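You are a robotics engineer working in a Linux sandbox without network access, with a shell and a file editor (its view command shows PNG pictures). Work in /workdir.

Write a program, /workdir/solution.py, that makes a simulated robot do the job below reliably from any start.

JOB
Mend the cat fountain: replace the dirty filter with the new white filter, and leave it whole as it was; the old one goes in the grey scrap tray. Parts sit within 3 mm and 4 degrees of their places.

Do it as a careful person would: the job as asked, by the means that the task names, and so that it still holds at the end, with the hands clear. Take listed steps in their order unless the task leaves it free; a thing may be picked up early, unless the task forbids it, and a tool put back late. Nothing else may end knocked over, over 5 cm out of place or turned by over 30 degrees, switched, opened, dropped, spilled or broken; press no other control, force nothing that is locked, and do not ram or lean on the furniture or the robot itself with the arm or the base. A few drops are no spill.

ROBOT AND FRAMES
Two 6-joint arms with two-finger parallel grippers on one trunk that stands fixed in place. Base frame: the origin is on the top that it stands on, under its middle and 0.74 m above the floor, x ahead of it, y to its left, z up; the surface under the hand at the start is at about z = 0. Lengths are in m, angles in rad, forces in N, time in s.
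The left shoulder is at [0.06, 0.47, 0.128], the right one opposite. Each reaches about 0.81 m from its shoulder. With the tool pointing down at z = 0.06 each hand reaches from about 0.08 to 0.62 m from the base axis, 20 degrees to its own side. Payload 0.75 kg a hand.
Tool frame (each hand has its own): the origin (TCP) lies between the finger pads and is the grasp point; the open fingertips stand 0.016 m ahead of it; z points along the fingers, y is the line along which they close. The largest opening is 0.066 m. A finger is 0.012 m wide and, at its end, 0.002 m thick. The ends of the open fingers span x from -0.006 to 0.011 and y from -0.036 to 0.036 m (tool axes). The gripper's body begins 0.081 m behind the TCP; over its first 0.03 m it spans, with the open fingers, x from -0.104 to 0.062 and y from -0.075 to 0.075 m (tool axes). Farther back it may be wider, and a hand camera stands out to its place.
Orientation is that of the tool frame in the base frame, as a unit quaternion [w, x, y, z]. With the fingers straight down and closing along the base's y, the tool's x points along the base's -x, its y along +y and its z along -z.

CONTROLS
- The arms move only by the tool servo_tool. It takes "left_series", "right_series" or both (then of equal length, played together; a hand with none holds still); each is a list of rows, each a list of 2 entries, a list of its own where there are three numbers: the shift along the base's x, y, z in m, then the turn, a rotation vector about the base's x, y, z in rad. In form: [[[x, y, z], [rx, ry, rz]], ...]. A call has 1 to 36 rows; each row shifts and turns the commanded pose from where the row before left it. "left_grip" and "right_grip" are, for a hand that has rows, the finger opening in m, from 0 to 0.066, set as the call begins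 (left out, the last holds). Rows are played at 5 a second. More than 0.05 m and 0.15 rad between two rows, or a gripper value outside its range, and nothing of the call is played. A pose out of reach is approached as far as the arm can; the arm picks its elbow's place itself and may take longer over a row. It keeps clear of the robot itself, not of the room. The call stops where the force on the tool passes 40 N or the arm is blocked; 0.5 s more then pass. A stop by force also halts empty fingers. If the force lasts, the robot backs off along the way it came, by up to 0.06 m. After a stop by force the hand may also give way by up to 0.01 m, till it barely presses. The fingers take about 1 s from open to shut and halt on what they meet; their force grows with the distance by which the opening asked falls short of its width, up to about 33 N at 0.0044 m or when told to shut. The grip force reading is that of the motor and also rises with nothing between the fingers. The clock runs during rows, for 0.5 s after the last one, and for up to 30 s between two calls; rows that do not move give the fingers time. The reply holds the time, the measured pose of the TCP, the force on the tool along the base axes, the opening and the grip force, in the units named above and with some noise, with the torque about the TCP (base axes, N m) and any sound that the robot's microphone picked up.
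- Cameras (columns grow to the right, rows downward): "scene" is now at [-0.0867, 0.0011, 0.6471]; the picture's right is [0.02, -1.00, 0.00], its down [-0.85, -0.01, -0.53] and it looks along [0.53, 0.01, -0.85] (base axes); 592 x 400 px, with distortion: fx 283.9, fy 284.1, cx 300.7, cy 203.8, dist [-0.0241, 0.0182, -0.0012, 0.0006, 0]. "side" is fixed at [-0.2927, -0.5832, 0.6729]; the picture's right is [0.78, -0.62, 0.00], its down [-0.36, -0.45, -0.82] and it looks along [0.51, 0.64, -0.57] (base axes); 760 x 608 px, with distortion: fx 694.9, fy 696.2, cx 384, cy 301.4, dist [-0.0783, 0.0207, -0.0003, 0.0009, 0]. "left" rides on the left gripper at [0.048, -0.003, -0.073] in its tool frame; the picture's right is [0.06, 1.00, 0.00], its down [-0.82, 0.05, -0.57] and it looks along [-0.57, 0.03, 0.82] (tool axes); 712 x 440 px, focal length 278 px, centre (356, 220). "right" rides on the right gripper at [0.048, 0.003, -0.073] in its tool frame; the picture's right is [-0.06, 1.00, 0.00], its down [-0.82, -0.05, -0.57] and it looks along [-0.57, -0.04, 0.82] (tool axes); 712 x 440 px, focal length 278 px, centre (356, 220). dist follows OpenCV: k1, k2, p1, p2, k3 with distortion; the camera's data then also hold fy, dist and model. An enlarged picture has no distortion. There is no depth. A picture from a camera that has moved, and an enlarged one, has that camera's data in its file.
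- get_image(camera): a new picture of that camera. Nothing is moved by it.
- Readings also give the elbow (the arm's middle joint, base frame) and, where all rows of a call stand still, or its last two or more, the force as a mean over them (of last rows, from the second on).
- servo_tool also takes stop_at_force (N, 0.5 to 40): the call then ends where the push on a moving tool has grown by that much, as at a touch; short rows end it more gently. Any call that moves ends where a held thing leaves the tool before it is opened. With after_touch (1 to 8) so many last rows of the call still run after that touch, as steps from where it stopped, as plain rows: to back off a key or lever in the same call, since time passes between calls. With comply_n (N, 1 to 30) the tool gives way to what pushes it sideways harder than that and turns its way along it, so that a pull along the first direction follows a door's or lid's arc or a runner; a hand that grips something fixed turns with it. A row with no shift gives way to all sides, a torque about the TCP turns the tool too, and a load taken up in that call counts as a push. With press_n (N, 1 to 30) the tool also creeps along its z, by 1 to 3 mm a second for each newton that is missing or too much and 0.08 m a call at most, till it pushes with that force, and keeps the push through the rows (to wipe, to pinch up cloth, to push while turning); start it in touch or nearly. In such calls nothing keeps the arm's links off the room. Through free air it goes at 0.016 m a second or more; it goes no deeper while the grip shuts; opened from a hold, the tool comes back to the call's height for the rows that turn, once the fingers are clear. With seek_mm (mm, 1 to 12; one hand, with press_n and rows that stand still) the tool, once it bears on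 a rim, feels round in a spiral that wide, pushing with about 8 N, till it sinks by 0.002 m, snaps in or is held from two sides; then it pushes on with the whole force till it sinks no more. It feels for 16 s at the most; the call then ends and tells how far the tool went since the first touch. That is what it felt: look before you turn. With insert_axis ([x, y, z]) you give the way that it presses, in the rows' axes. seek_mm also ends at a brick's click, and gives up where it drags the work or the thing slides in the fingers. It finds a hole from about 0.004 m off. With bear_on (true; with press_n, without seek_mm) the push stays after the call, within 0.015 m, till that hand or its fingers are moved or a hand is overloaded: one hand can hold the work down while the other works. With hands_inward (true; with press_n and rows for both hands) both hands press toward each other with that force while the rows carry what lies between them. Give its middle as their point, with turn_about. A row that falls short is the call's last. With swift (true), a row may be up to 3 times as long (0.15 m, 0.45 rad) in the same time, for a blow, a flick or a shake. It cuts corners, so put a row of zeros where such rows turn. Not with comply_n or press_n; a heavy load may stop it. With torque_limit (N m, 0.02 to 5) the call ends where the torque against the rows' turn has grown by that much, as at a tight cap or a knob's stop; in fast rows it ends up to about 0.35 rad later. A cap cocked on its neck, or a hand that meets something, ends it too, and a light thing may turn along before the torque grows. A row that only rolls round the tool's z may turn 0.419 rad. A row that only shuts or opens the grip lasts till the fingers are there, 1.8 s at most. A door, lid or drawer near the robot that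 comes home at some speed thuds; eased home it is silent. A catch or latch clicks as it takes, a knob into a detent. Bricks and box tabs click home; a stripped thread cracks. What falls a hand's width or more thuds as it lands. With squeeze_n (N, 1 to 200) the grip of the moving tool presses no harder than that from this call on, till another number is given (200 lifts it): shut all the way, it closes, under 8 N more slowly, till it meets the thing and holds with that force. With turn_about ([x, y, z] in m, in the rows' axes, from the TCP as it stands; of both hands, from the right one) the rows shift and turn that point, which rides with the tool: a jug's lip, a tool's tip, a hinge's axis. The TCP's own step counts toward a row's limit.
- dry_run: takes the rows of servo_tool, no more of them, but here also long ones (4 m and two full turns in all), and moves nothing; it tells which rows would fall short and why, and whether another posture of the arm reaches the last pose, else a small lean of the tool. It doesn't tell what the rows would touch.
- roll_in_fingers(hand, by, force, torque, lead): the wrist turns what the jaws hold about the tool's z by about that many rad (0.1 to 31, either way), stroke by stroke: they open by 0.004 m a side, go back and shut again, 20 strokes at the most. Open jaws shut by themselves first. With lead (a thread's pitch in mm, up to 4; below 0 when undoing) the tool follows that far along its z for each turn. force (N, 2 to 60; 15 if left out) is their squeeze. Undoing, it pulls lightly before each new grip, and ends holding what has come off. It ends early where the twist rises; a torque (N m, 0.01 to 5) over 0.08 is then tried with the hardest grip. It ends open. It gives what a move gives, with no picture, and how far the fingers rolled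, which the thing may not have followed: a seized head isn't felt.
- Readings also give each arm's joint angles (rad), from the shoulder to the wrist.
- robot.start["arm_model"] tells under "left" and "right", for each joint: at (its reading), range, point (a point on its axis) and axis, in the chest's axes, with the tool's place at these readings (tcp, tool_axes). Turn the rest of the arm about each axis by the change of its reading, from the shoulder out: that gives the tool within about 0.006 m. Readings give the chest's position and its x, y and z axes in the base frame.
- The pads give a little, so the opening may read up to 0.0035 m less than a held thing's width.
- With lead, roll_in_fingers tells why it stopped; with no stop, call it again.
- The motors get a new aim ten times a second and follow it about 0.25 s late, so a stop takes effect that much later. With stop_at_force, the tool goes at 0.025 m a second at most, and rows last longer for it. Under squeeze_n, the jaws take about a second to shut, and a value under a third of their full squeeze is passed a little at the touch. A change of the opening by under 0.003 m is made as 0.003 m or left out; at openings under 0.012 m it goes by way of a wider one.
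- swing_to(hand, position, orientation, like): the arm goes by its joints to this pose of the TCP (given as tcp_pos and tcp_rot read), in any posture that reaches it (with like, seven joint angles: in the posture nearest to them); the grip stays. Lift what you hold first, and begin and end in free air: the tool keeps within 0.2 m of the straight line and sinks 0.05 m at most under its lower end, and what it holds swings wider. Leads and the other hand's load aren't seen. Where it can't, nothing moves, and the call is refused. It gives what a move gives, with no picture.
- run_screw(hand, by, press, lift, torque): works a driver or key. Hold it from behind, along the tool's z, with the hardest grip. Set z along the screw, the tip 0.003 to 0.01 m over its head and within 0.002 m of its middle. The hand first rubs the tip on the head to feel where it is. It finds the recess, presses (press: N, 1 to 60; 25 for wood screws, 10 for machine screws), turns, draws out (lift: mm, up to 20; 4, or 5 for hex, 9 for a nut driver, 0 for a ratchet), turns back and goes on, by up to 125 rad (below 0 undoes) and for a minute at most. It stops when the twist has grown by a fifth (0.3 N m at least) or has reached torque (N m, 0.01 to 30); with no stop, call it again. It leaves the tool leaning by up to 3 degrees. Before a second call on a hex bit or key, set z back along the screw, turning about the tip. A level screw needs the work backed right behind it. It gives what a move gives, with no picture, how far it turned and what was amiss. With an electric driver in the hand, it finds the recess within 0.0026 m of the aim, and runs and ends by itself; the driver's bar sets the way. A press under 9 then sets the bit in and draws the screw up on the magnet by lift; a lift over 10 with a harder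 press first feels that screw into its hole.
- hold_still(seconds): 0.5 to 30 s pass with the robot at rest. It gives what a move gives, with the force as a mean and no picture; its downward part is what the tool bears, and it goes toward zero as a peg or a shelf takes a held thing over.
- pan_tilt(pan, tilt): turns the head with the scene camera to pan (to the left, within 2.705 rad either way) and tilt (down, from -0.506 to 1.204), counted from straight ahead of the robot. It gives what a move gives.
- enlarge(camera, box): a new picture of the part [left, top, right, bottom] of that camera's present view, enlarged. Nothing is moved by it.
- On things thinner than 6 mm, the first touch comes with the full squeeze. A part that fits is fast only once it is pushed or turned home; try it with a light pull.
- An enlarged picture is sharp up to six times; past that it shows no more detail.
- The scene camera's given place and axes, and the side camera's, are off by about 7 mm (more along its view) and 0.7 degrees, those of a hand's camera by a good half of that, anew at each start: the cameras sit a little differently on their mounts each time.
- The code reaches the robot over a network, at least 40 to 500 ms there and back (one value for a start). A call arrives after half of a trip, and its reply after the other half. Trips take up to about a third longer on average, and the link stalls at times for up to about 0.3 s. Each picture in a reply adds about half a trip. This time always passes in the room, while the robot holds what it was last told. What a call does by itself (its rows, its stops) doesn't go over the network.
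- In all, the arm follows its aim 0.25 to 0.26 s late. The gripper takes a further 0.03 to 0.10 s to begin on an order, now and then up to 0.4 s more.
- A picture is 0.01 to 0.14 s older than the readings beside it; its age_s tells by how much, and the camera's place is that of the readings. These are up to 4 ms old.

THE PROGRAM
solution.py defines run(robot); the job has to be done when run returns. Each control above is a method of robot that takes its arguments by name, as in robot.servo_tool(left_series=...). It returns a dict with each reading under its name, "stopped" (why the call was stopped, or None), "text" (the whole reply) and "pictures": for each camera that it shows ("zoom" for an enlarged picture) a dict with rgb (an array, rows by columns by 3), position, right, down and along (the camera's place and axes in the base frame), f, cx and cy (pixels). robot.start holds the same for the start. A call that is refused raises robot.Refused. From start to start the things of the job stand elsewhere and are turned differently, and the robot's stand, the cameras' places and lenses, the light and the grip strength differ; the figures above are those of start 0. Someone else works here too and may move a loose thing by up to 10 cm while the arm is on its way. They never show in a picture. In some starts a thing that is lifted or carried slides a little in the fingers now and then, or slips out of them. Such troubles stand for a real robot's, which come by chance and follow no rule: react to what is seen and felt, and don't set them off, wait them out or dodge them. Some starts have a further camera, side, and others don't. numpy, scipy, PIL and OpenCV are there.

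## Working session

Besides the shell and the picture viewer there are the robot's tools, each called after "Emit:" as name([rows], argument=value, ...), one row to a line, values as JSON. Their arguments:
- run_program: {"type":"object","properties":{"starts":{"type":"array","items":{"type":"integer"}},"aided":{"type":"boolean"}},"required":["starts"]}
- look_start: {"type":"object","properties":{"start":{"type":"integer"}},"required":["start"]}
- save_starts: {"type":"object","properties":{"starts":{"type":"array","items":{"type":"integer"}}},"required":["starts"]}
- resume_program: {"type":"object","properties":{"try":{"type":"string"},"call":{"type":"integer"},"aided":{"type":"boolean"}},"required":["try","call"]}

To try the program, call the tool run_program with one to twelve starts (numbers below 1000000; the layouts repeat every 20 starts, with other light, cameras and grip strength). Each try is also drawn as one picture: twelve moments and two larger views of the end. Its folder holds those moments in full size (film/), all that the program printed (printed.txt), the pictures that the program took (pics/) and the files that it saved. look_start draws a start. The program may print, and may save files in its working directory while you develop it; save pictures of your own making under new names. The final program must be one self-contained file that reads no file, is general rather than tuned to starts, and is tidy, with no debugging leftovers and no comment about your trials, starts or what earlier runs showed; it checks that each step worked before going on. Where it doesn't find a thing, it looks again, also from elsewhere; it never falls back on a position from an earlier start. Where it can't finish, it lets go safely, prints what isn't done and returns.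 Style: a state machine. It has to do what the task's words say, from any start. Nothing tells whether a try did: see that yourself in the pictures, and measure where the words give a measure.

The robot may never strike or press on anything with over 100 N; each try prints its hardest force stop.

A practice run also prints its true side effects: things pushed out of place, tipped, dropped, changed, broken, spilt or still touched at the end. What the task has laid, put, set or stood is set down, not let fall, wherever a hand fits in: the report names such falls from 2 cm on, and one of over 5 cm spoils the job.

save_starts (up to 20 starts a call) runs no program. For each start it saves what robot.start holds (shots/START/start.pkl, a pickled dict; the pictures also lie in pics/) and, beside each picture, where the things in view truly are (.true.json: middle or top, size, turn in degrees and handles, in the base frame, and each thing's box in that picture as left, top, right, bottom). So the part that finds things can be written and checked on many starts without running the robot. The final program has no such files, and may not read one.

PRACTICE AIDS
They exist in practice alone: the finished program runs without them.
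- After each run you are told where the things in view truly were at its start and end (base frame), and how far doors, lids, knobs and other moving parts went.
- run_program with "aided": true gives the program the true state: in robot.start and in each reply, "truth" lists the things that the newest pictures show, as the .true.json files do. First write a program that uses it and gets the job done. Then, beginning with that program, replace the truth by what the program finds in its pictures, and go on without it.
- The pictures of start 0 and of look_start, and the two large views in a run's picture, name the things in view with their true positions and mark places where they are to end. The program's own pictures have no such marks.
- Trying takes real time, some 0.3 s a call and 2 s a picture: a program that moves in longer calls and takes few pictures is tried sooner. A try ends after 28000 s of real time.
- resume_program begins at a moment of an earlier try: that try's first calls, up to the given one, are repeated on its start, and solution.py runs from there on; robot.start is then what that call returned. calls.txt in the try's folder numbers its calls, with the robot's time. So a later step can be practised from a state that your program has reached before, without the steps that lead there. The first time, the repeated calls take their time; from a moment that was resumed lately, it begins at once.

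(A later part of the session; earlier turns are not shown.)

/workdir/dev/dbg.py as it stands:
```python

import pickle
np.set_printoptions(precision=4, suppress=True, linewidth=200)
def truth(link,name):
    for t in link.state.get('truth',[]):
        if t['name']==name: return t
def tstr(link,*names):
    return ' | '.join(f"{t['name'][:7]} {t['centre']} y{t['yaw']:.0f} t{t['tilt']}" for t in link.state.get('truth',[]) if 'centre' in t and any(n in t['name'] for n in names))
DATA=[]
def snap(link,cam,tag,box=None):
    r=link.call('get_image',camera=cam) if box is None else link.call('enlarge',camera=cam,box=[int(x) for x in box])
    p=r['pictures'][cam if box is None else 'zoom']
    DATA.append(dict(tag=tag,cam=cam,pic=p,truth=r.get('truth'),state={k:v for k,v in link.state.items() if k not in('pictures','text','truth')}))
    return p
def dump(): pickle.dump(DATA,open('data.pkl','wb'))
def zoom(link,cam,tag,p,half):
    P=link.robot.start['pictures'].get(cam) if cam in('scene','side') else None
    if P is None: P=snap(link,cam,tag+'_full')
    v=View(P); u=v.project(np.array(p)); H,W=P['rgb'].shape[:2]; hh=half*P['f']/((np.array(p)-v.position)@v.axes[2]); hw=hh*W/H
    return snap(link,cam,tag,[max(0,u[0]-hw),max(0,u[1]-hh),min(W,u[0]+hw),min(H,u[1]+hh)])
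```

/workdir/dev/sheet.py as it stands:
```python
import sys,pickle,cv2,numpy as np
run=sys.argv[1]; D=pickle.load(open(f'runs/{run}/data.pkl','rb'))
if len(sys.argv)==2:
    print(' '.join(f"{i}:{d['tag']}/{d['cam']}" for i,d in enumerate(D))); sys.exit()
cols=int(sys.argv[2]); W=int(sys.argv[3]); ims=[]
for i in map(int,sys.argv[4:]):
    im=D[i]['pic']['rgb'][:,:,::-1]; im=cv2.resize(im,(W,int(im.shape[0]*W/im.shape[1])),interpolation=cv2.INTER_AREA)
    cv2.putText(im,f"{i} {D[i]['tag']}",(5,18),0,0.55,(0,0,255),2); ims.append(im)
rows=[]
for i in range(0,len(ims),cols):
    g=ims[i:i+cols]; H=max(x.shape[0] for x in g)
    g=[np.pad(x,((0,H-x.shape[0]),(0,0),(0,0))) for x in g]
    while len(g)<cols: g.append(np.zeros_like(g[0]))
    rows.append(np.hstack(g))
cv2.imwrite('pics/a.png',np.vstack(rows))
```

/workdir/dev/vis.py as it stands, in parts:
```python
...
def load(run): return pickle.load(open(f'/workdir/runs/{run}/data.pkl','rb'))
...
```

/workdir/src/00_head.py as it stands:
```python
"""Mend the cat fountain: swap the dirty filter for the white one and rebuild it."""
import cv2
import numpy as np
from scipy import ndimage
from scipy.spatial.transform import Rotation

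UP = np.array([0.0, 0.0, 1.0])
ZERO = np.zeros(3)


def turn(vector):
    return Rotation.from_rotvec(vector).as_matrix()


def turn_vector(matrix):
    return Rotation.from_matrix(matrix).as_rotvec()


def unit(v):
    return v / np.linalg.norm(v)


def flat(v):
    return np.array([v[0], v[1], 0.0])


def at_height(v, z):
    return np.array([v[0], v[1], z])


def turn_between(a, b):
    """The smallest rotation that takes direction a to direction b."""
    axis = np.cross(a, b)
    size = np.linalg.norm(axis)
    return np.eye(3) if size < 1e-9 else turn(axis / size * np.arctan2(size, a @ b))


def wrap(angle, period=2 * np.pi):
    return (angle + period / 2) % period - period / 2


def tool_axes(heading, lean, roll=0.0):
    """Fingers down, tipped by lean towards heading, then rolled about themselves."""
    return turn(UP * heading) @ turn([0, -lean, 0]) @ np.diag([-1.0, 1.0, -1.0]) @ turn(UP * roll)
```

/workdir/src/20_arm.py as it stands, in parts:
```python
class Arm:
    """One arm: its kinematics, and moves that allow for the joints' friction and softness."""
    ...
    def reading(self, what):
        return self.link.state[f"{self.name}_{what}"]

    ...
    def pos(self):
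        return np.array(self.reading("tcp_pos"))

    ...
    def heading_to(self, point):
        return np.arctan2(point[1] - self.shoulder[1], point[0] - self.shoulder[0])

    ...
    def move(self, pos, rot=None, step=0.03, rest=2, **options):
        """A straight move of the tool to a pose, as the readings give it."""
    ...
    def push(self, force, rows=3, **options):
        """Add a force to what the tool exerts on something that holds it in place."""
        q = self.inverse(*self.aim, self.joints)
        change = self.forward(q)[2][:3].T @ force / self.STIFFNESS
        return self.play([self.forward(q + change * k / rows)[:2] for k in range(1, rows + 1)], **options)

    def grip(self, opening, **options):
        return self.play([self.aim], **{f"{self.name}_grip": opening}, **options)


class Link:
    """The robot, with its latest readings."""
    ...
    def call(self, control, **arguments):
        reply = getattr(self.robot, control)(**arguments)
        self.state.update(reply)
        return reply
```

```bash
cd /workdir; python3 dev/sheet.py 012_start6; python3 dev/sheet.py 012_start6 4 480 0 7 8 10 11 12 17 22 23 27 29 34 35 38 39 43 44 45; cat runs/012_start6/printed.txt | head -60
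```

```text
0:whole/scene 1:whole/side 2:daisy/scene 3:daisy/side 4:white/scene 5:white/side 6:tray/scene 7:daisy_look/left 8:daisy_hover/left 9:daisy_hoverz_full/left 10:daisy_hoverz/left 11:daisy_grip/left 12:holder_look/right 13:holder_hover/right 14:daisy_off/left 15:daisy_off/scene 16:daisy_off/side 17:daisy_off/right 18:daisy_held/left 19:daisy_table/left 20:nodaisy/scene 21:nodaisy/side 22:dish_look/left 23:dish_hover/left 24:dish_hoverz_full/left 25:dish_hoverz/left 26:dish_grip/left 27:dish_above/scene 28:dish_above/side 29:dish_held/left 30:dish_table/left 31:dirty/scene 32:dirty/side 33:all/scene 34:dirty_look/left 35:dirty_hover/left 36:dirty_hoverz_full/left 37:dirty_hoverz/left 38:dirty_grip/left 39:dirty_above/scene 40:dirty_above/side 41:dirty_held/left 42:dirty_table/left 43:empty_look/left 44:empty_hover/left 45:empty/scene 46:empty/side 47:stem/scene 48:stem/side 49:all/scene
daisy [0.2574 0.0837 0.1485] 0.0255
[0.2395 0.0331 0.1116] fountai [0.257, 0.085, 0.064] y-89 t0 | teal di [0.257, 0.086, 0.098] y-89 t0
press [0.2388 0.0335 0.1113] [-0.6, -1.6, 9.1] fountai [0.257, 0.085, 0.064] y-89 t0 | teal di [0.257, 0.086, 0.098] y-89 t0
press [0.2389 0.0334 0.1112] [1.5, 0.8, 14.0] fountai [0.257, 0.085, 0.064] y-89 t0 | teal di [0.257, 0.086, 0.098] y-89 t0
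press [0.2389 0.0333 0.1111] [0.8, 3.3, 17.2] fountai [0.257, 0.085, 0.064] y-89 t0 | teal di [0.257, 0.086, 0.098] y-89 t0
press [0.2386 0.0333 0.1111] [1.4, 4.4, 20.4] fountai [0.257, 0.085, 0.064] y-89 t0 | teal di [0.257, 0.085, 0.098] y-89 t0
pull [0.2575 0.0833 0.1485] [-2.4, 4.9, -5.4] [0.2386 0.0332 0.1111] [2.1, 2.1, 22.5] fountai [0.257, 0.085, 0.064] y-89 t0 | teal di [0.257, 0.085, 0.098] y-89 t0
pull [0.2572 0.0832 0.1483] [-0.9, 3.4, -0.9] [0.2386 0.0331 0.1111] [1.7, 1.2, 22.9] fountai [0.257, 0.085, 0.064] y-89 t0 | teal di [0.257, 0.085, 0.098] y-89 t0
pull [0.2571 0.0831 0.1484] [-2.2, 4.4, -1.9] [0.2389 0.0329 0.111 ] [1.5, -0.3, 23.9] fountai [0.257, 0.085, 0.064] y-89 t0 | teal di [0.257, 0.085, 0.098] y-89 t0
pull [0.2572 0.0829 0.1485] [-2.3, 4.2, -6.9] [0.2389 0.0328 0.111 ] [1.2, -1.2, 24.2] fountai [0.257, 0.085, 0.064] y-89 t0 | teal di [0.257, 0.085, 0.098] y-89 t0
pull [0.2572 0.0828 0.1485] [-1.0, 5.4, -10.0] [0.2389 0.0327 0.111 ] [1.7, -2.2, 24.6] fountai [0.257, 0.084, 0.064] y-89 t0 | teal di [0.257, 0.085, 0.098] y-89 t0
pull [0.2576 0.0823 0.1486] [-1.4, 4.8, -7.4] [0.2389 0.0326 0.111 ] [-0.1, -3.7, 26.9] fountai [0.257, 0.084, 0.064] y-89 t0 | teal di [0.257, 0.085, 0.098] y-89 t0
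pull [0.2576 0.0821 0.1488] [-2.0, 4.9, -13.3] [0.239  0.0324 0.111 ] [0.9, -4.0, 26.2] fountai [0.257, 0.084, 0.064] y-89 t1 | teal di [0.257, 0.084, 0.098] y-89 t1
pull [0.2576 0.0818 0.1489] [-1.9, 6.1, -18.4] [0.2388 0.0324 0.111 ] [-0.1, -5.6, 27.1] fountai [0.257, 0.084, 0.064] y-89 t1 | teal di [0.257, 0.084, 0.098] y-89 t1
pull [0.2606 0.0755 0.1616] [0.6, -0.8, -2.8] [0.2385 0.0323 0.111 ] [0.5, -0.4, 23.6] fountai [0.257, 0.085, 0.064] y-89 t0 | teal di [0.256, 0.084, 0.098] y-89 t0
fountai [0.257, 0.085, 0.064] y-89 t0 | teal di [0.256, 0.084, 0.098] y-89 t0
placed daisy s [0.078, 0.153, 0.016] y-109 t12
dish [0.2563 0.0846 0.116 ] 0.0309
placed teal di [0.168, 0.274, 0.017] y-86 t0
dirty [0.2564 0.0846 0.0879] 0.027
fountai [0.257, 0.085, 0.064] y-89 t0 | dirty f [0.257, 0.083, 0.153] y-88 t0
placed dirty f [0.128, -0.073, 0.016] y-107 t0
```

View /workdir/pics/a.png

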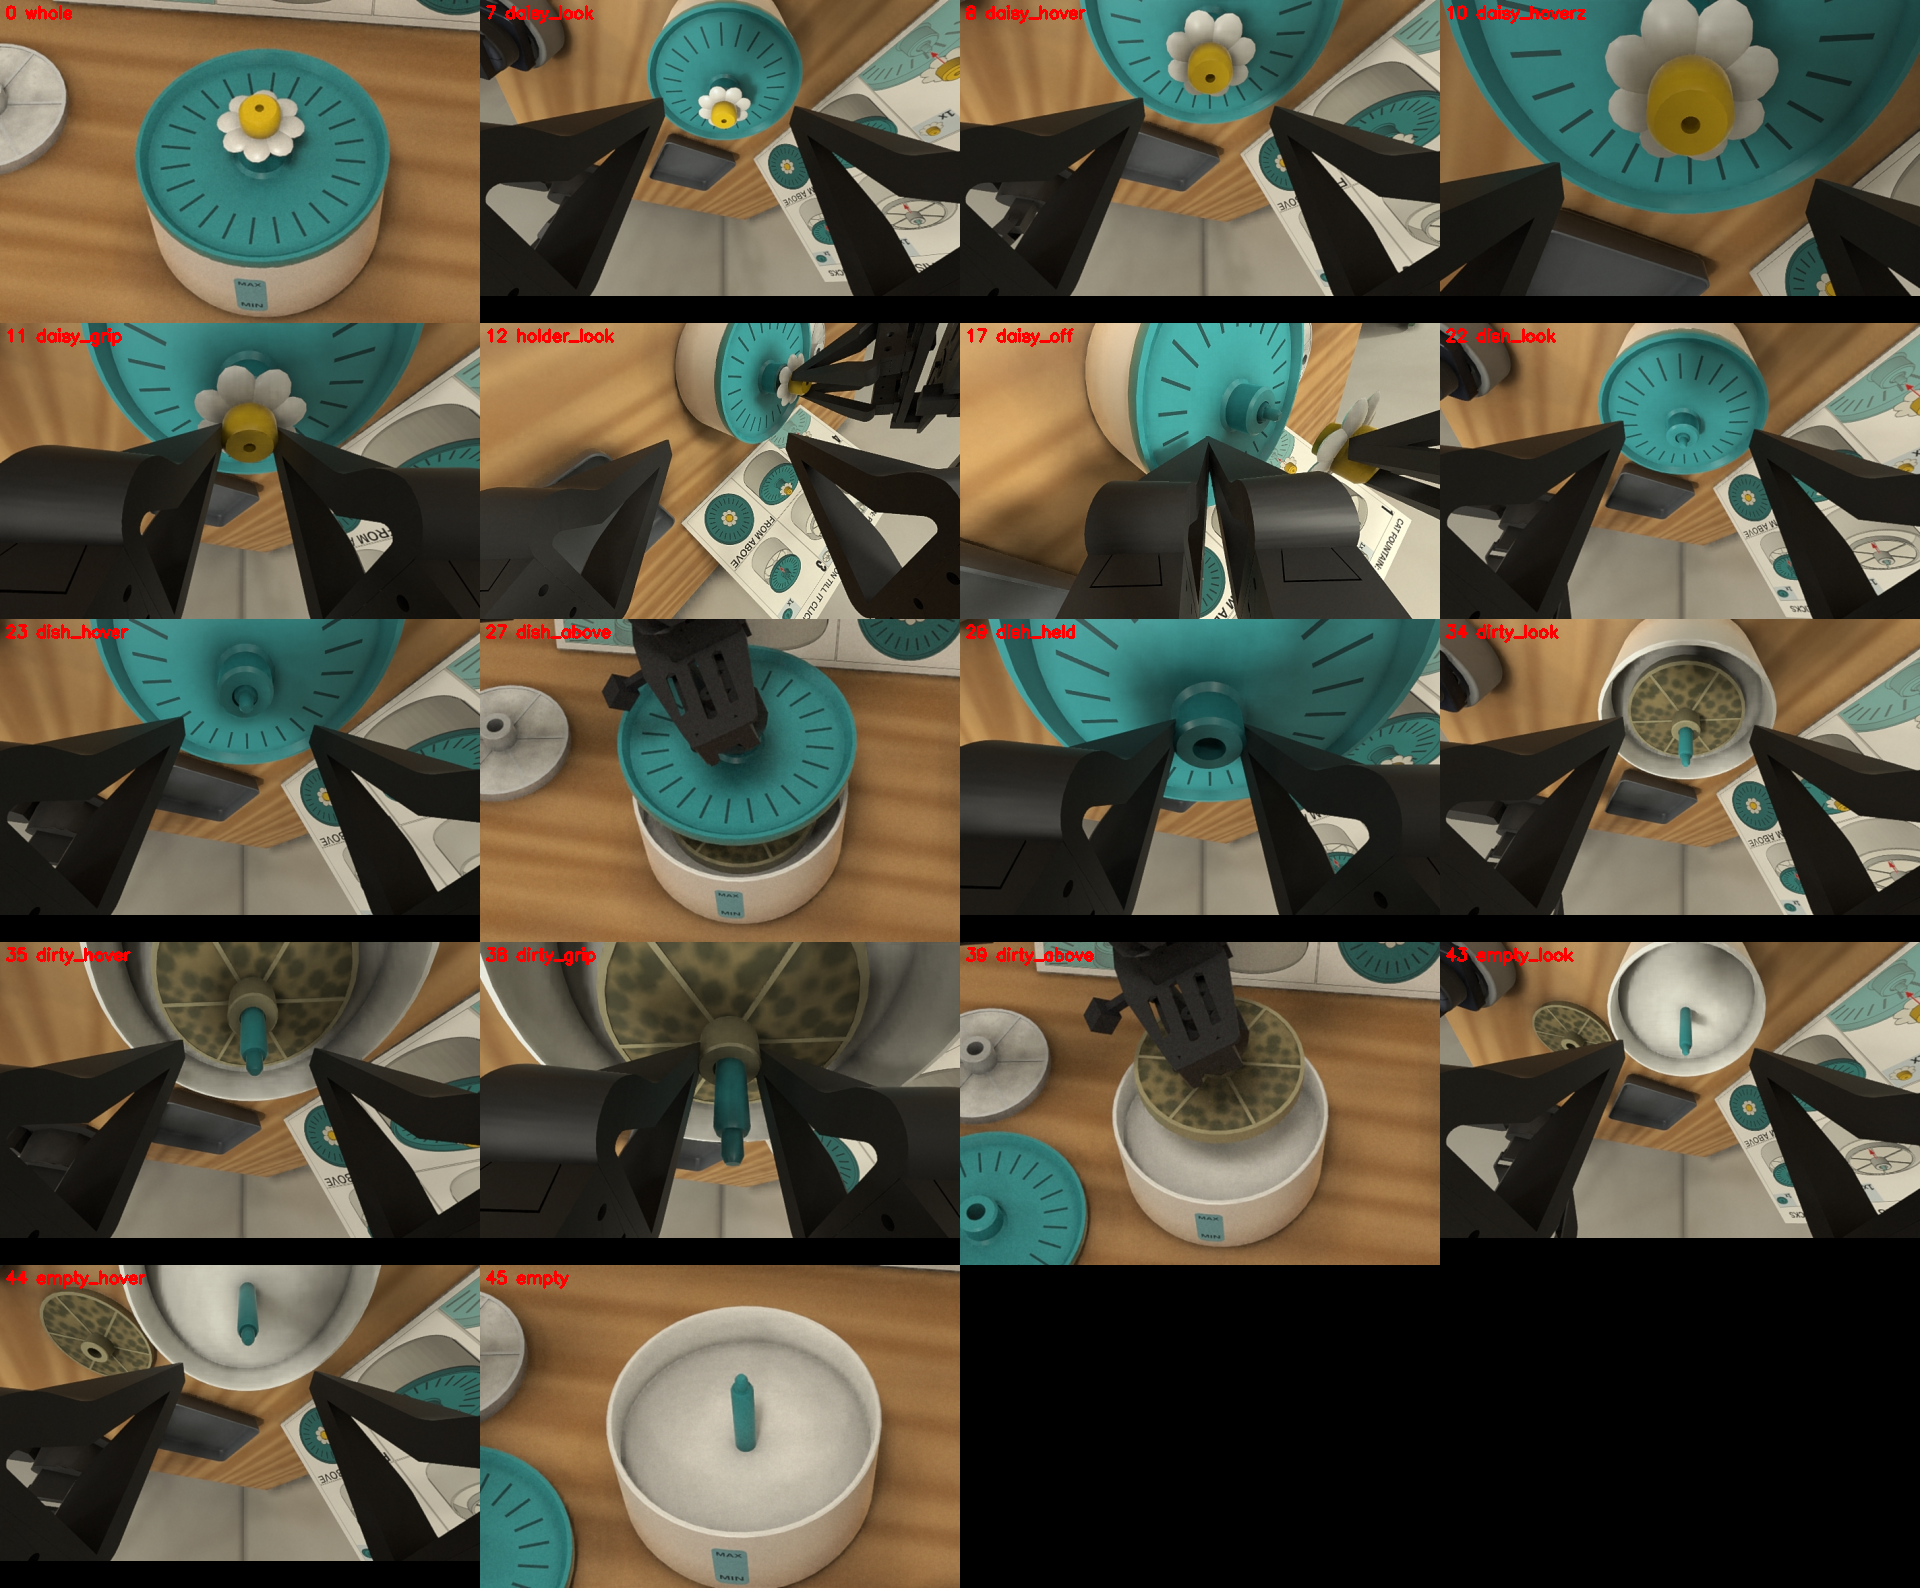

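```bash
cd /workdir; tail -5 runs/012_start6/calls.txt | cut -c1-200; ls runs/012_start6; python3 - <<'E'
import pickle,json,glob,numpy as np
for s in range(20):
    T=json.load(open(glob.glob(f'shots/{s}/pics/*scene.true.json')[0]))
    T=T if isinstance(T,list) else T.get('things',T)
    d={t['name']:t for t in T}
    L=np.array([0.06,0.47]);R=np.array([0.06,-0.47])
    f=np.array(d['fountain tank']['centre'][:2]); w=np.array(d['white filter']['centre'][:2]); tr=np.array(d['grey scrap tray']['centre'][:2]) if 'centre' in d['grey scrap tray'] else None
    print(s,f,'L%.3f R%.3f'%(np.linalg.norm(f-L),np.linalg.norm(f-R)),'white',w,'L%.3f'%np.linalg.norm(w-L),'yaw',d['white filter']['yaw'],'tray',tr,'R%.3f L%.3f'%(np.linalg.norm(tr-R),np.linalg.norm(tr-L)) if tr is not None else d['grey scrap tray'])
S=pickle.load(open('shots/6/start.pkl','rb')); print(S['arm_model']['left'])
print(json.dumps(T)[:2500])
E
```

```text
118 141.3 s enlarge
119 141.5 s enlarge
120 141.8 s enlarge
121 142.1 s enlarge
122 142.3 s get_image
calls.txt
data.pkl
film
film.png
pics
printed.txt
solution.py
0 [0.243 0.066] L0.444 R0.566 white [0.285 0.265] L0.304 yaw -62.0 tray [ 0.286 -0.25 ] R0.315 L0.755
1 [0.264 0.022] L0.492 R0.533 white [0.267 0.262] L0.293 yaw -94.0 tray [ 0.321 -0.286] R0.319 L0.800
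2 [0.286 0.013] L0.510 R0.533 white [0.286 0.26 ] L0.309 yaw -125.0 tray [ 0.321 -0.286] R0.319 L0.800
3 [0.187 0.108] L0.384 R0.592 white [0.288 0.334] L0.265 yaw -92.0 tray [ 0.25  -0.215] R0.318 L0.711
4 [ 0.23  -0.004] L0.504 R0.496 white [0.323 0.201] L0.376 yaw -98.0 tray [ 0.25  -0.286] R0.264 L0.780
5 [ 0.312 -0.001] L0.534 R0.532 white [0.283 0.241] L0.320 yaw -94.0 tray [ 0.321 -0.286] R0.319 L0.800
6 [0.257 0.085] L0.432 R0.589 white [0.33  0.322] L0.308 yaw -82.0 tray [ 0.321 -0.215] R0.365 L0.733
7 [0.22 0.06] L0.440 R0.554 white [0.15  0.297] L0.195 yaw -76.0 tray [ 0.25  -0.215] R0.318 L0.711
8 [ 0.216 -0.113] L0.604 R0.390 white [0.142 0.1  ] L0.379 yaw -112.0 tray [ 0.286 -0.392] R0.239 L0.891
9 [0.226 0.179] L0.335 R0.670 white [0.276 0.326] L0.260 yaw -90.0 tray [ 0.286 -0.179] R0.368 L0.687
10 [ 0.242 -0.02 ] L0.523 R0.485 white [0.311 0.219] L0.355 yaw -90.0 tray [ 0.321 -0.286] R0.319 L0.800
11 [ 0.231 -0.06 ] L0.557 R0.444 white [0.255 0.217] L0.319 yaw -79.0 tray [ 0.286 -0.321] R0.271 L0.823
12 [0.22  0.151] L0.357 R0.641 white [0.187 0.347] L0.177 yaw -106.0 tray [ 0.286 -0.179] R0.368 L0.687
13 [0.215 0.086] L0.414 R0.577 white [0.304 0.263] L0.320 yaw -83.0 tray [ 0.321 -0.286] R0.319 L0.800
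14 [0.26  0.063] L0.453 R0.569 white [0.19  0.283] L0.228 yaw -76.0 tray [ 0.321 -0.215] R0.365 L0.733
15 [0.258 0.048] L0.466 R0.555 white [0.311 0.219] L0.355 yaw -90.0 tray [ 0.321 -0.286] R0.319 L0.800
16 [0.189 0.073] L0.417 R0.558 white [0.272 0.237] L0.315 yaw -75.0 tray [ 0.25  -0.286] R0.264 L0.780
17 [0.259 0.024] L0.488 R0.533 white [0.26  0.252] L0.296 yaw -123.0 tray [ 0.321 -0.286] R0.319 L0.800
18 [ 0.284 -0.003] L0.523 R0.518 white [0.281 0.258] L0.306 yaw -57.0 tray [ 0.321 -0.286] R0.319 L0.800
19 [ 0.25 -0.08] L0.582 R0.434 white [0.142 0.118] L0.361 yaw -80.0 tray [ 0.286 -0.392] R0.239 L0.891
{'at': [0.25552, -0.00471, 0.0, 1.44601, -0.0014, 1.71007, 0.25412], 'range': [[-3.05433, 3.05433], [-1.81514, 1.22173], [0.0, 0.0], [0.03491, 3.10669], [-3.05433, 3.05433], [-1.8326, 2.19911], [-3.05433, 3.05433]], 'point': [[0.06, 0.47, -0.048], [0.06, 0.47, 0.0], [0.06, 0.47, 0.0], [0.1162, 0.4553, 0.3003], [0.3081, 0.4052, 0.3261], [0.4041, 0.3801, 0.3391], [0.4031, 0.3805, 0.2343]], 'axis': [[0.0, 0.0, -1.0], [0.2527, 0.9675, 0.0], [0.0, 0.0, 0.0], [0.2527, 0.9675, 0.0], [-0.9594, 0.2506, -0.1291], [0.2525, 0.9676, 0.0013], [0.0092, -0.0038, 1.0]], 'slides': [False, False, False, False, False, False, False], 'tcp': [0.4023, 0.3809, 0.1393], 'tool_axes': [[-1.0, 0.0003, 0.0084], [0.0004, 1.0, 0.0038], [-0.0084, 0.0038, -1.0]]}
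[{"name": "fountain tank", "centre": [0.25, -0.08, 0.064], "size": [0.17, 0.17, 0.127], "yaw": -81.0, "tilt": 0, "foot_top_z": [0.0, 0.127], "box": [239, 152, 310, 194]}, {"name": "white filter", "centre": [0.142, 0.118, 0.016], "size": [0.124, 0.124, 0.031], "yaw": -80.0, "tilt": 0, "foot_top_z": [0.0, 0.031], "box": [182, 202, 236, 255]}, {"name": "teal dish", "centre": [0.25, -0.08, 0.098], "size": [0.172, 0.172, 0.034], "yaw": -81.0, "tilt": 0, "foot_top_z": [0.081, 0.115], "box": [233, 112, 311, 180]}, {"name": "daisy spout", "centre": [0.25, -0.08, 0.131], "size": [0.056, 0.056, 0.028], "yaw": -81.0, "tilt": 0, "foot_top_z": [0.117, 0.145], "box": [258, 125, 283, 147]}, {"name": "scrap", "top": [0.286, -0.392, 0.004], "size": [0.176, 0.166], "yaw": -90.0}, {"name": "grey scrap tray", "centre": [0.286, -0.392, 0.018], "size": [0.19, 0.18, 0.035], "yaw": -90.0, "tilt": 0, "foot_top_z": [0.0, 0.035], "box": [338, 78, 430, 152]}, {"name": "leaflet", "centre": [0.54, -0.036, 0.133], "size": [0.42, 0.193, 0.265], "yaw": -81.0, "tilt": 0, "foot_top_z": [0.0, 0.265], "box": [87, -2, 309, 141]}]
```

```bash
cd /workdir; cat > dev/e10.py <<'E'
def run(robot):
    if 'arm_model' not in robot.start:
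        S=pickle.load(open('/workdir/shots/6/start.pkl','rb')); 
        r=robot.hold_still(seconds=0.5); S.update({k:v for k,v in r.items() if k!='pictures'}); robot.start=S
    link=Link(robot)
    L,Rr=Arm(link,'left'),Arm(link,'right')
    def T(n): return np.array(truth(link,n)['centre'])
    def go(a,p,R=None,n=2,**k):
        for i in range(n):
            a.move(p,R,**k)
            if np.linalg.norm(a.pos-p)<0.0015: break
    def look(): link.call('get_image',camera='scene')
    def approach(a,p,tag,lean=18):
        R=tool_axes(a.heading_to(p),np.radians(lean)); u=unit(flat(p-a.shoulder))
        a.move(at_height(a.pos,0.22)); a.move(at_height(p-0.07*u,0.22),R)
        a.move(p-0.07*u+UP*0.08,R); snap(link,a.name,tag+'_look')
        go(a,p+UP*0.04,R); snap(link,a.name,tag+'_hover')
        go(a,p,R,step=0.012); a.grip(0.0); snap(link,a.name,tag+'_grip'); print(tag,a.pos,a.reading('opening'))
    look()
    c=flat(T('fountain tank')); R=tool_axes(L.heading_to(c),np.radians(18)); u=unit(flat(c-L.shoulder)); t=np.cross(UP,u)
    L.move(c+UP*0.2,R); go(L,c+UP*0.165,R); snap(link,'left','ref165'); go(L,c+UP*0.145,R); snap(link,'left','ref145')
    approach(L,flat(T('white filter'))+UP*0.034,'white')
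    L.move(at_height(L.pos,0.185),step=0.012); snap(link,'left','white_held'); L.move(c+UP*0.185,R); look()
    for name,d in (('+t',t),('-t',-t),('+u',u),('-u',-u),('+z',UP),('-z',-UP*0.5))*2:
        L.move(c+UP*0.18+0.03*d,R); L.move(c+UP*0.18,R,step=0.01)
        e=(T('white filter')-L.pos)*1e3
        print(name,'read err',((L.pos-c-UP*0.18)*1e3).round(1),'true-read u,t,z',np.array([e@u,e@t,e[2]]).round(1),tstr(link,'white'))
    off=T('white filter')-L.pos
    for d in (0*u,0.003*t,0.005*t,0.007*t,0.005*u,-0.005*u,-0.007*u):
        p=c-flat(off)+d
        L.move(p+UP*0.18,R); go(L,p+UP*0.155,R,n=3); print('offset',d*1e3,'true',((T('white filter')-T('fountain tank'))*1e3).round(0))
        if not d.any(): snap(link,'left','white_above'); zoom(link,'scene','white_above',c+UP*0.09,0.125)
        for z in (0.145,0.137,0.129,0.12,0.105,0.09,0.083):
            L.move(p+UP*z,R,step=0.005); print('   ',z,((L.pos-p-UP*z)*1e3).round(1),L.reading('force'),tstr(link,'white','tank'))
            if L.pos[2]>z+0.009: break
        if d[0]!=(-0.007*u)[0]: L.move(at_height(L.pos,0.17),step=0.01)
    dump()
E
cat src/00_head.py src/10_view.py src/20_arm.py dev/dbg.py dev/e10.py > solution.py
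```

```text
(no output)
```

Emit:
resume_program(try="012_start6", call=122, aided=true)

```text
start 6: the program ran to its end; ended at 304 s after 108 calls; force stops 1, the hardest at 43 N; side effects: cf filter is still touched; cf filter does not stay where it was left; picture: runs/013_start6/film.png
truly, at the start (base frame, m): fountain tank middle [0.257, 0.085, 0.064], turned -89.0 degrees; white filter middle [0.33, 0.322, 0.016], turned -82.0 degrees; teal dish middle [0.257, 0.085, 0.098], turned -89.0 degrees; daisy spout middle [0.257, 0.085, 0.131], turned -89.0 degrees; scrap top [0.321, -0.215, 0.004], turned -90.0 degrees; leaflet middle [0.55, 0.092, 0.133], turned -89.0 degrees; grey scrap tray middle [0.321, -0.215, 0.018], turned -90.0 degrees
truly, at the end (base frame, m): fountain tank middle [0.257, 0.086, 0.064], turned -88.0 degrees; white filter middle [0.255, 0.087, 0.141], turned -132.0 degrees; teal dish middle [0.168, 0.274, 0.017], turned -86.0 degrees; daisy spout middle [0.078, 0.156, 0.014], turned -109.0 degrees; dirty filter middle [0.128, -0.073, 0.016], turned -107.0 degrees; scrap top [0.321, -0.215, 0.004], turned -90.0 degrees; grey scrap tray middle [0.321, -0.215, 0.018], turned -90.0 degrees; leaflet middle [0.55, 0.092, 0.133], turned -89.0 degrees
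0.102] y-119 t1
    0.105 [-2.2 -1.3  0.6] [-3.3, -0.6, 2.9] fountai [0.257, 0.085, 0.064] y-89 t0 | white f [0.257, 0.085, 0.088] y-119 t1
    0.09 [-2.3 -1.  -0.4] [-2.7, 0.7, 2.2] fountai [0.257, 0.085, 0.064] y-89 t0 | white f [0.258, 0.085, 0.073] y-119 t0
    0.083 [-2.3 -1.1  2.9] [-4.8, 3.3, 15.2] fountai [0.257, 0.085, 0.064] y-89 t0 | white f [0.258, 0.085, 0.069] y-119 t0
offset [ 4.4516  2.2767 -0.    ] true [ 3.  1. 72.]
    0.145 [-2.1 -1.1  3.5] [-3.1, -0.6, 6.3] fountai [0.257, 0.085, 0.064] y-89 t0 | white f [0.26, 0.086, 0.131] y-119 t0
    0.137 [-4.3 -1.7  2. ] [-3.8, -1.7, 3.8] fountai [0.257, 0.085, 0.064] y-89 t0 | white f [0.257, 0.085, 0.122] y-120 t0
    0.129 [-4.3 -1.7  0.6] [-3.3, -3.5, 3.5] fountai [0.257, 0.085, 0.064] y-89 t0 | white f [0.258, 0.085, 0.112] y-120 t0
    0.12 [-4.1 -1.9 -0.8] [-3.5, -2.7, 3.3] fountai [0.257, 0.085, 0.064] y-89 t0 | white f [0.258, 0.085, 0.102] y-120 t1
    0.105 [-4.2 -2.  -1.1] [-5.6, 0.2, 4.4] fountai [0.257, 0.085, 0.064] y-89 t0 | white f [0.258, 0.085, 0.087] y-120 t1
    0.09 [-4.2 -2.   1.3] [-3.5, -1.6, 3.2] fountai [0.257, 0.085, 0.064] y-89 t0 | white f [0.258, 0.085, 0.074] y-120 t0
    0.083 [-3.9 -2.1  3.1] [-6.7, 3.1, 16.2] fountai [0.257, 0.085, 0.064] y-89 t0 | white f [0.258, 0.085, 0.069] y-120 t0
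offset [ 6.2322  3.1873 -0.    ] true [ 8.  3. 79.]
    0.145 [ 2.4 -3.5 12.9] [1.7, -2.8, 18.7] fountai [0.257, 0.085, 0.064] y-89 t0 | white f [0.266, 0.084, 0.143] y-127 t2
offset [ 2.2767 -4.4516  0.    ] true [ 2. -5. 74.]
    0.145 [-0.7  0.2  0.9] [-2.6, 1.3, 3.1] fountai [0.257, 0.085, 0.064] y-89 t0 | white f [0.259, 0.081, 0.131] y-129 t5
    0.137 [-1.  -0.7  7. ] [-3.1, 5.9, 17.2] fountai [0.257, 0.085, 0.064] y-89 t0 | white f [0.258, 0.08, 0.129] y-131 t11
    0.129 [-1.4  0.6  6.5] [-6.7, 8.2, 17.1] fountai [0.257, 0.084, 0.064] y-89 t0 | white f [0.258, 0.082, 0.12] y-132 t14
    0.12 [-1.6 -1.3 14.8] [-1.3, 3.1, -2.6] fountai [0.257, 0.083, 0.065] y-89 t2 | white f [0.258, 0.08, 0.12] y-132 t12
offset [-2.2767  4.4516 -0.    ] true [-2.  3. 79.]
    0.145 [ 1.5 -2.4  4.8] [2.7, -6.9, 7.6] fountai [0.256, 0.086, 0.064] y-88 t1 | white f [0.256, 0.088, 0.134] y-132 t11
    0.137 [ 1.4 -3.4 11.8] [2.7, -5.7, 24.9] fountai [0.256, 0.085, 0.064] y-88 t0 | white f [0.256, 0.086, 0.134] y-132 t10
offset [-3.1873  6.2322 -0.    ] true [-3.  4. 80.]
    0.145 [ 0.9 -3.8 11.1] [4.4, -7.8, 11.6] fountai [0.257, 0.086, 0.064] y-88 t0 | white f [0.255, 0.087, 0.141] y-132 t9
```

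```bash
cd /workdir; head -50 runs/013_start6/printed.txt | cut -c1-190
```

```text
white [0.3293 0.323  0.0326] 0.0288
+t read err [ 0.3 -3.6 -1.1] true-read u,t,z [  1.6  -0.  -16.9] white f [0.258, 0.08, 0.162] y-118 t1
-t read err [ 0.  -0.7 -4.5] true-read u,t,z [  1.6   0.3 -17.5] white f [0.258, 0.083, 0.158] y-119 t0
+u read err [ 0.4 -0.2 -1.5] true-read u,t,z [  1.9  -0.3 -17.5] white f [0.258, 0.083, 0.161] y-118 t0
-u read err [-0.2  1.8  0.3] true-read u,t,z [  1.3   0.7 -17.3] white f [0.258, 0.086, 0.163] y-118 t1
+z read err [1.7 0.7 3.8] true-read u,t,z [  1.7  -0.5 -17.8] white f [0.259, 0.084, 0.166] y-118 t1
-z read err [-0.5  0.4 -5. ] true-read u,t,z [  1.5  -0.2 -17. ] white f [0.257, 0.084, 0.158] y-118 t1
+t read err [ 1.7  0.6 -1.3] true-read u,t,z [  1.6  -0.5 -17.7] white f [0.259, 0.084, 0.161] y-118 t0
-t read err [-2.4 -0.8  0. ] true-read u,t,z [  1.3  -0.2 -18. ] white f [0.255, 0.083, 0.162] y-118 t1
+u read err [ 0.3 -0.4 -1.5] true-read u,t,z [  1.7  -0.1 -17.5] white f [0.258, 0.083, 0.161] y-119 t0
-u read err [-1.   0.8  0.5] true-read u,t,z [  2.1   0.1 -17.5] white f [0.257, 0.084, 0.163] y-119 t1
+z read err [-0.5  1.2 -0.7] true-read u,t,z [  1.3  -0.1 -17.3] white f [0.257, 0.085, 0.162] y-118 t0
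-z read err [ 0.8 -1.1 -2.5] true-read u,t,z [  0.9  -0.2 -17.5] white f [0.258, 0.083, 0.16] y-118 t0
offset [ 0. -0.  0.] true [ 1.  0. 73.]
    0.145 [-0.3 -0.1 -0.1] [-0.7, -0.3, 3.6] fountai [0.257, 0.085, 0.064] y-89 t0 | white f [0.257, 0.084, 0.128] y-118 t1
    0.137 [-0.4 -0.3 -0.8] [-1.0, -0.1, 3.4] fountai [0.257, 0.085, 0.064] y-89 t0 | white f [0.257, 0.084, 0.119] y-119 t1
    0.129 [-0.2 -0.3  0.1] [-1.0, 0.1, 2.8] fountai [0.257, 0.085, 0.064] y-89 t0 | white f [0.257, 0.084, 0.112] y-119 t1
    0.12 [-0.2 -0.4 -0.3] [-0.5, -0.1, 2.3] fountai [0.257, 0.085, 0.064] y-89 t0 | white f [0.257, 0.084, 0.103] y-118 t1
    0.105 [ 0.  -0.2  0.2] [-0.1, -0.7, 2.1] fountai [0.257, 0.085, 0.064] y-89 t0 | white f [0.257, 0.085, 0.088] y-118 t1
    0.09 [-0.2 -0.1  0.5] [-0.7, 0.4, 2.6] fountai [0.257, 0.085, 0.064] y-89 t0 | white f [0.257, 0.084, 0.073] y-118 t1
    0.083 [ 0.  -0.2  3. ] [-1.9, 3.6, 16.1] fountai [0.257, 0.085, 0.064] y-89 t0 | white f [0.257, 0.084, 0.069] y-119 t0
offset [ 2.671  1.366 -0.   ] true [ 3.  1. 74.]
    0.145 [-0.7 -0.9  2.6] [-2.1, -0.3, 6.9] fountai [0.257, 0.085, 0.064] y-89 t0 | white f [0.259, 0.085, 0.13] y-119 t0
    0.137 [-2.5 -0.6  1.6] [-2.2, -1.5, 3.0] fountai [0.257, 0.085, 0.064] y-89 t0 | white f [0.257, 0.085, 0.121] y-119 t0
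    0.129 [-2.3 -1.1 -0.3] [-1.8, -0.9, 2.8] fountai [0.257, 0.085, 0.064] y-89 t0 | white f [0.258, 0.085, 0.111] y-119 t1
    0.12 [-2.4 -1.2 -0.6] [-3.1, -0.3, 3.5] fountai [0.257, 0.085, 0.064] y-89 t0 | white f [0.257, 0.085, 0.102] y-119 t1
    0.105 [-2.2 -1.3  0.6] [-3.3, -0.6, 2.9] fountai [0.257, 0.085, 0.064] y-89 t0 | white f [0.257, 0.085, 0.088] y-119 t1
    0.09 [-2.3 -1.  -0.4] [-2.7, 0.7, 2.2] fountai [0.257, 0.085, 0.064] y-89 t0 | white f [0.258, 0.085, 0.073] y-119 t0
    0.083 [-2.3 -1.1  2.9] [-4.8, 3.3, 15.2] fountai [0.257, 0.085, 0.064] y-89 t0 | white f [0.258, 0.085, 0.069] y-119 t0
offset [ 4.4516  2.2767 -0.    ] true [ 3.  1. 72.]
    0.145 [-2.1 -1.1  3.5] [-3.1, -0.6, 6.3] fountai [0.257, 0.085, 0.064] y-89 t0 | white f [0.26, 0.086, 0.131] y-119 t0
    0.137 [-4.3 -1.7  2. ] [-3.8, -1.7, 3.8] fountai [0.257, 0.085, 0.064] y-89 t0 | white f [0.257, 0.085, 0.122] y-120 t0
    0.129 [-4.3 -1.7  0.6] [-3.3, -3.5, 3.5] fountai [0.257, 0.085, 0.064] y-89 t0 | white f [0.258, 0.085, 0.112] y-120 t0
    0.12 [-4.1 -1.9 -0.8] [-3.5, -2.7, 3.3] fountai [0.257, 0.085, 0.064] y-89 t0 | white f [0.258, 0.085, 0.102] y-120 t1
    0.105 [-4.2 -2.  -1.1] [-5.6, 0.2, 4.4] fountai [0.257, 0.085, 0.064] y-89 t0 | white f [0.258, 0.085, 0.087] y-120 t1
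    0.09 [-4.2 -2.   1.3] [-3.5, -1.6, 3.2] fountai [0.257, 0.085, 0.064] y-89 t0 | white f [0.258, 0.085, 0.074] y-120 t0
    0.083 [-3.9 -2.1  3.1] [-6.7, 3.1, 16.2] fountai [0.257, 0.085, 0.064] y-89 t0 | white f [0.258, 0.085, 0.069] y-120 t0
offset [ 6.2322  3.1873 -0.    ] true [ 8.  3. 79.]
    0.145 [ 2.4 -3.5 12.9] [1.7, -2.8, 18.7] fountai [0.257, 0.085, 0.064] y-89 t0 | white f [0.266, 0.084, 0.143] y-127 t2
offset [ 2.2767 -4.4516  0.    ] true [ 2. -5. 74.]
    0.145 [-0.7  0.2  0.9] [-2.6, 1.3, 3.1] fountai [0.257, 0.085, 0.064] y-89 t0 | white f [0.259, 0.081, 0.131] y-129 t5
    0.137 [-1.  -0.7  7. ] [-3.1, 5.9, 17.2] fountai [0.257, 0.085, 0.064] y-89 t0 | white f [0.258, 0.08, 0.129] y-131 t11
    0.129 [-1.4  0.6  6.5] [-6.7, 8.2, 17.1] fountai [0.257, 0.084, 0.064] y-89 t0 | white f [0.258, 0.082, 0.12] y-132 t14
    0.12 [-1.6 -1.3 14.8] [-1.3, 3.1, -2.6] fountai [0.257, 0.083, 0.065] y-89 t2 | white f [0.258, 0.08, 0.12] y-132 t12
offset [-2.2767  4.4516 -0.    ] true [-2.  3. 79.]
    0.145 [ 1.5 -2.4  4.8] [2.7, -6.9, 7.6] fountai [0.256, 0.086, 0.064] y-88 t1 | white f [0.256, 0.088, 0.134] y-132 t11
    0.137 [ 1.4 -3.4 11.8] [2.7, -5.7, 24.9] fountai [0.256, 0.085, 0.064] y-88 t0 | white f [0.256, 0.086, 0.134] y-132 t10
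offset [-3.1873  6.2322 -0.    ] true [-3.  4. 80.]
    0.145 [ 0.9 -3.8 11.1] [4.4, -7.8, 11.6] fountai [0.257, 0.086, 0.064] y-88 t0 | white f [0.255, 0.087, 0.141] y-132 t9
```

```bash
cd /workdir; python3 - <<'E'
s=open('dev/e10.py').read()
i=s.index("    look()\n    c=flat")
s=s[:i]+'''    look()
    c=flat(T('fountain tank')); R=tool_axes(L.heading_to(c),np.radians(18)); u=unit(flat(c-L.shoulder)); t=np.cross(UP,u)
    def put(name,z0,zs,d=ZERO):
        L.move(at_height(L.pos,0.2),step=0.012); snap(link,'left',name+'_held'); L.move(c+UP*0.2,R); look()
        off=T(name)-L.pos; p=flat(T('fountain tank')-off)+d
        for z in z0: L.move(p+UP*z,R,step=0.008)
        snap(link,'left',name+'_above'); zoom(link,'scene',name+'_above',c+UP*0.09,0.125); print(name,tstr(link,name,'tank'))
        for z in zs:
            r=L.move(p+UP*z,R,step=0.005); print('   ',z,((L.pos-p-UP*z)*1e3).round(1),L.reading('force'),tstr(link,name,'tank'),[l for l in r['text'].split('\\n') if 'ound' in l or 'lick' in l])
            if L.pos[2]>z+0.012: break
    approach(L,flat(T('white filter'))+UP*0.034,'white')
    put('white filter',(0.18,0.17,0.16),(0.145,0.129,0.105,0.09,0.083)); L.grip(0.05); L.move(at_height(L.pos,0.15),step=0.012); L.grip(0.066); snap(link,'left','white_in'); L.move(at_height(L.pos,0.2)); zoom(link,'scene','white_in',c+UP*0.09,0.125)
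    approach(L,flat(T('teal dish'))+UP*0.037,'dish')
    put('teal dish',(0.19,0.18,0.17),(0.155,0.145,0.135,0.125,0.115,0.11),0.002*t); L.grip(0.066); L.move(at_height(L.pos,0.175),step=0.012); snap(link,'left','dish_in')
    approach(L,flat(T('daisy spout'))+UP*0.031,'daisy')
    put('daisy spout',(0.19,0.18,0.17),(0.16,0.155,0.15,0.145),0.001*t)
    snap(link,'left','daisy_touch')
    for i in range(14):
        r=L.push(-UP*3); print('press',L.pos,L.reading('force'),tstr(link,'daisy','tank'),truth(link,'daisy spout')['foot_top_z'],[l for l in r['text'].split('\\n') if 'ound' in l or 'lick' in l],r['stopped'])
        if 'lick' in r['text'] or r['stopped']: print(r['text'][:1500],list(r)); break
    snap(link,'left','daisy_pressed')
    L.move(L.pos); L.grip(0.066); L.move(L.pos+UP*0.04,step=0.01); snap(link,'left','daisy_in'); L.move(L.pos+UP*0.1-0.1*u)
    print(link.state['truth'])
    dump()
'''
open('dev/e11.py','w').write(s)
E
cat src/00_head.py src/10_view.py src/20_arm.py dev/dbg.py dev/e11.py > solution.py
```

```text
(no output)
```

Emit:
resume_program(try="012_start6", call=122, aided=true)

```text
start 6: the program ran to its end; ended at 291 s after 100 calls; force stops 1, the hardest at 40 N; side effects: none; picture: runs/014_start6/film.png
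truly, at the start (base frame, m): fountain tank middle [0.257, 0.085, 0.064], turned -89.0 degrees; white filter middle [0.33, 0.322, 0.016], turned -82.0 degrees; teal dish middle [0.257, 0.085, 0.098], turned -89.0 degrees; daisy spout middle [0.257, 0.085, 0.131], turned -89.0 degrees; scrap top [0.321, -0.215, 0.004], turned -90.0 degrees; leaflet middle [0.55, 0.092, 0.133], turned -89.0 degrees; grey scrap tray middle [0.321, -0.215, 0.018], turned -90.0 degrees
truly, at the end (base frame, m): fountain tank middle [0.257, 0.085, 0.064], turned -89.0 degrees; white filter middle [0.257, 0.084, 0.069], turned -121.0 degrees; teal dish middle [0.167, 0.275, 0.017], turned -86.0 degrees; daisy spout middle [0.257, 0.085, 0.131], turned -84.0 degrees; dirty filter middle [0.128, -0.073, 0.016], turned -107.0 degrees; scrap top [0.321, -0.215, 0.004], turned -90.0 degrees; grey scrap tray middle [0.321, -0.215, 0.018], turned -90.0 degrees; leaflet middle [0.55, 0.092, 0.133], turned -89.0 degrees
ft_tcp_rot: [0.134, 0.516, 0.842, -0.082]
left_force: [0.3, 0.6, -1.0]
left_torque: [-0.02, 0.09, -0.02]
left_opening: 0.0252
left_finger_force: 32.6
left_joint angles: [1.1, 0.084, 0.0, 1.775, -0.002, 0.969, 0.0]
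left_elbow: [0.0982, 0.395, 0.422]
right_tcp_pos: [0.1601, -0.1567, 0.2412]
right_tcp_rot: [0.144, -0.582, 0.79, 0.129]
right_force: [0.0, 0.7, 0.2]
right_torque: [-0.03, 0.0, -0.03]
right_opening: 0.066
right_finger_force: 0.0
right_joint angles: [1.23, -0.347, 0.0, 1.934, 0.058, 1.171, -0.052]
right_elbow: [0.044, -0.5138, 0.43]
left joints allow a turn about the tool's z of: [2.967, -2.967]
chest position: [0.0001, 0.0, 0.1279]
chest axes: [[1.0, 0.0, 0.0], [0.0, 1.0, 0.0], [0.0, 0.0, 1.0]]
head pan, tilt: [0.12, 1.084]
stops so far: 1, the hardest at 40 N
stopped in row 3 (left hand): the force on the tool passed its limit at 40 N (the readings are from after the stop); the commanded pose is now the measured one ['stopped', 'text', 'time_s', 'left_tcp_pos', 'left_tcp_rot', 'left_force', 'left_torque', 'left_opening', 'left_finger_force', 'left_joint angles', 'left_elbow', 'right_tcp_pos', 'right_tcp_rot', 'right_force', 'right_torque', 'right_opening', 'right_finger_force', 'right_joint angles', 'right_elbow', "left joints allow a turn about the tool's z of", 'chest position', 'chest axes', 'head pan, tilt', 'stops so far', 'stopped in row 3 (left hand)', 'truth', 'pictures']
[{'name': 'fountain tank', 'centre': [0.257, 0.085, 0.064], 'size': [0.17, 0.17, 0.127], 'yaw': -89.0, 'tilt': 0, 'foot_top_z': [0.0, 0.127]}, {'name': 'white filter', 'centre': [0.257, 0.084, 0.069], 'size': [0.124, 0.124, 0.031], 'yaw': -121.0, 'tilt': 0, 'foot_top_z': [0.054, 0.085]}, {'name': 'teal dish', 'centre': [0.167, 0.275, 0.017], 'size': [0.172, 0.172, 0.034], 'yaw': -86.0, 'tilt': 0, 'foot_top_z': [0.0, 0.034]}, {'name': 'daisy spout', 'centre': [0.257, 0.085, 0.131], 'size': [0.056, 0.056, 0.028], 'yaw': -84.0, 'tilt': 0, 'foot_top_z': [0.117, 0.145]}, {'name': 'dirty filter', 'centre':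 [0.128, -0.073, 0.016], 'size': [0.124, 0.124, 0.031], 'yaw': -107.0, 'tilt': 0, 'foot_top_z': [0.0, 0.031]}, {'name': 'scrap', 'top': [0.321, -0.215, 0.004], 'size': [0.176, 0.166], 'yaw': -90.0}, {'name': 'grey scrap tray', 'centre': [0.321, -0.215, 0.018], 'size': [0.19, 0.18, 0.035], 'yaw': -90.0, 'tilt': 0, 'foot_top_z': [0.0, 0.035]}, {'name': 'leaflet', 'centre': [0.55, 0.092, 0.133], 'size': [0.42, 0.193, 0.265], 'yaw': -89.0, 'tilt': 0, 'foot_top_z': [0.0, 0.265]}]
```

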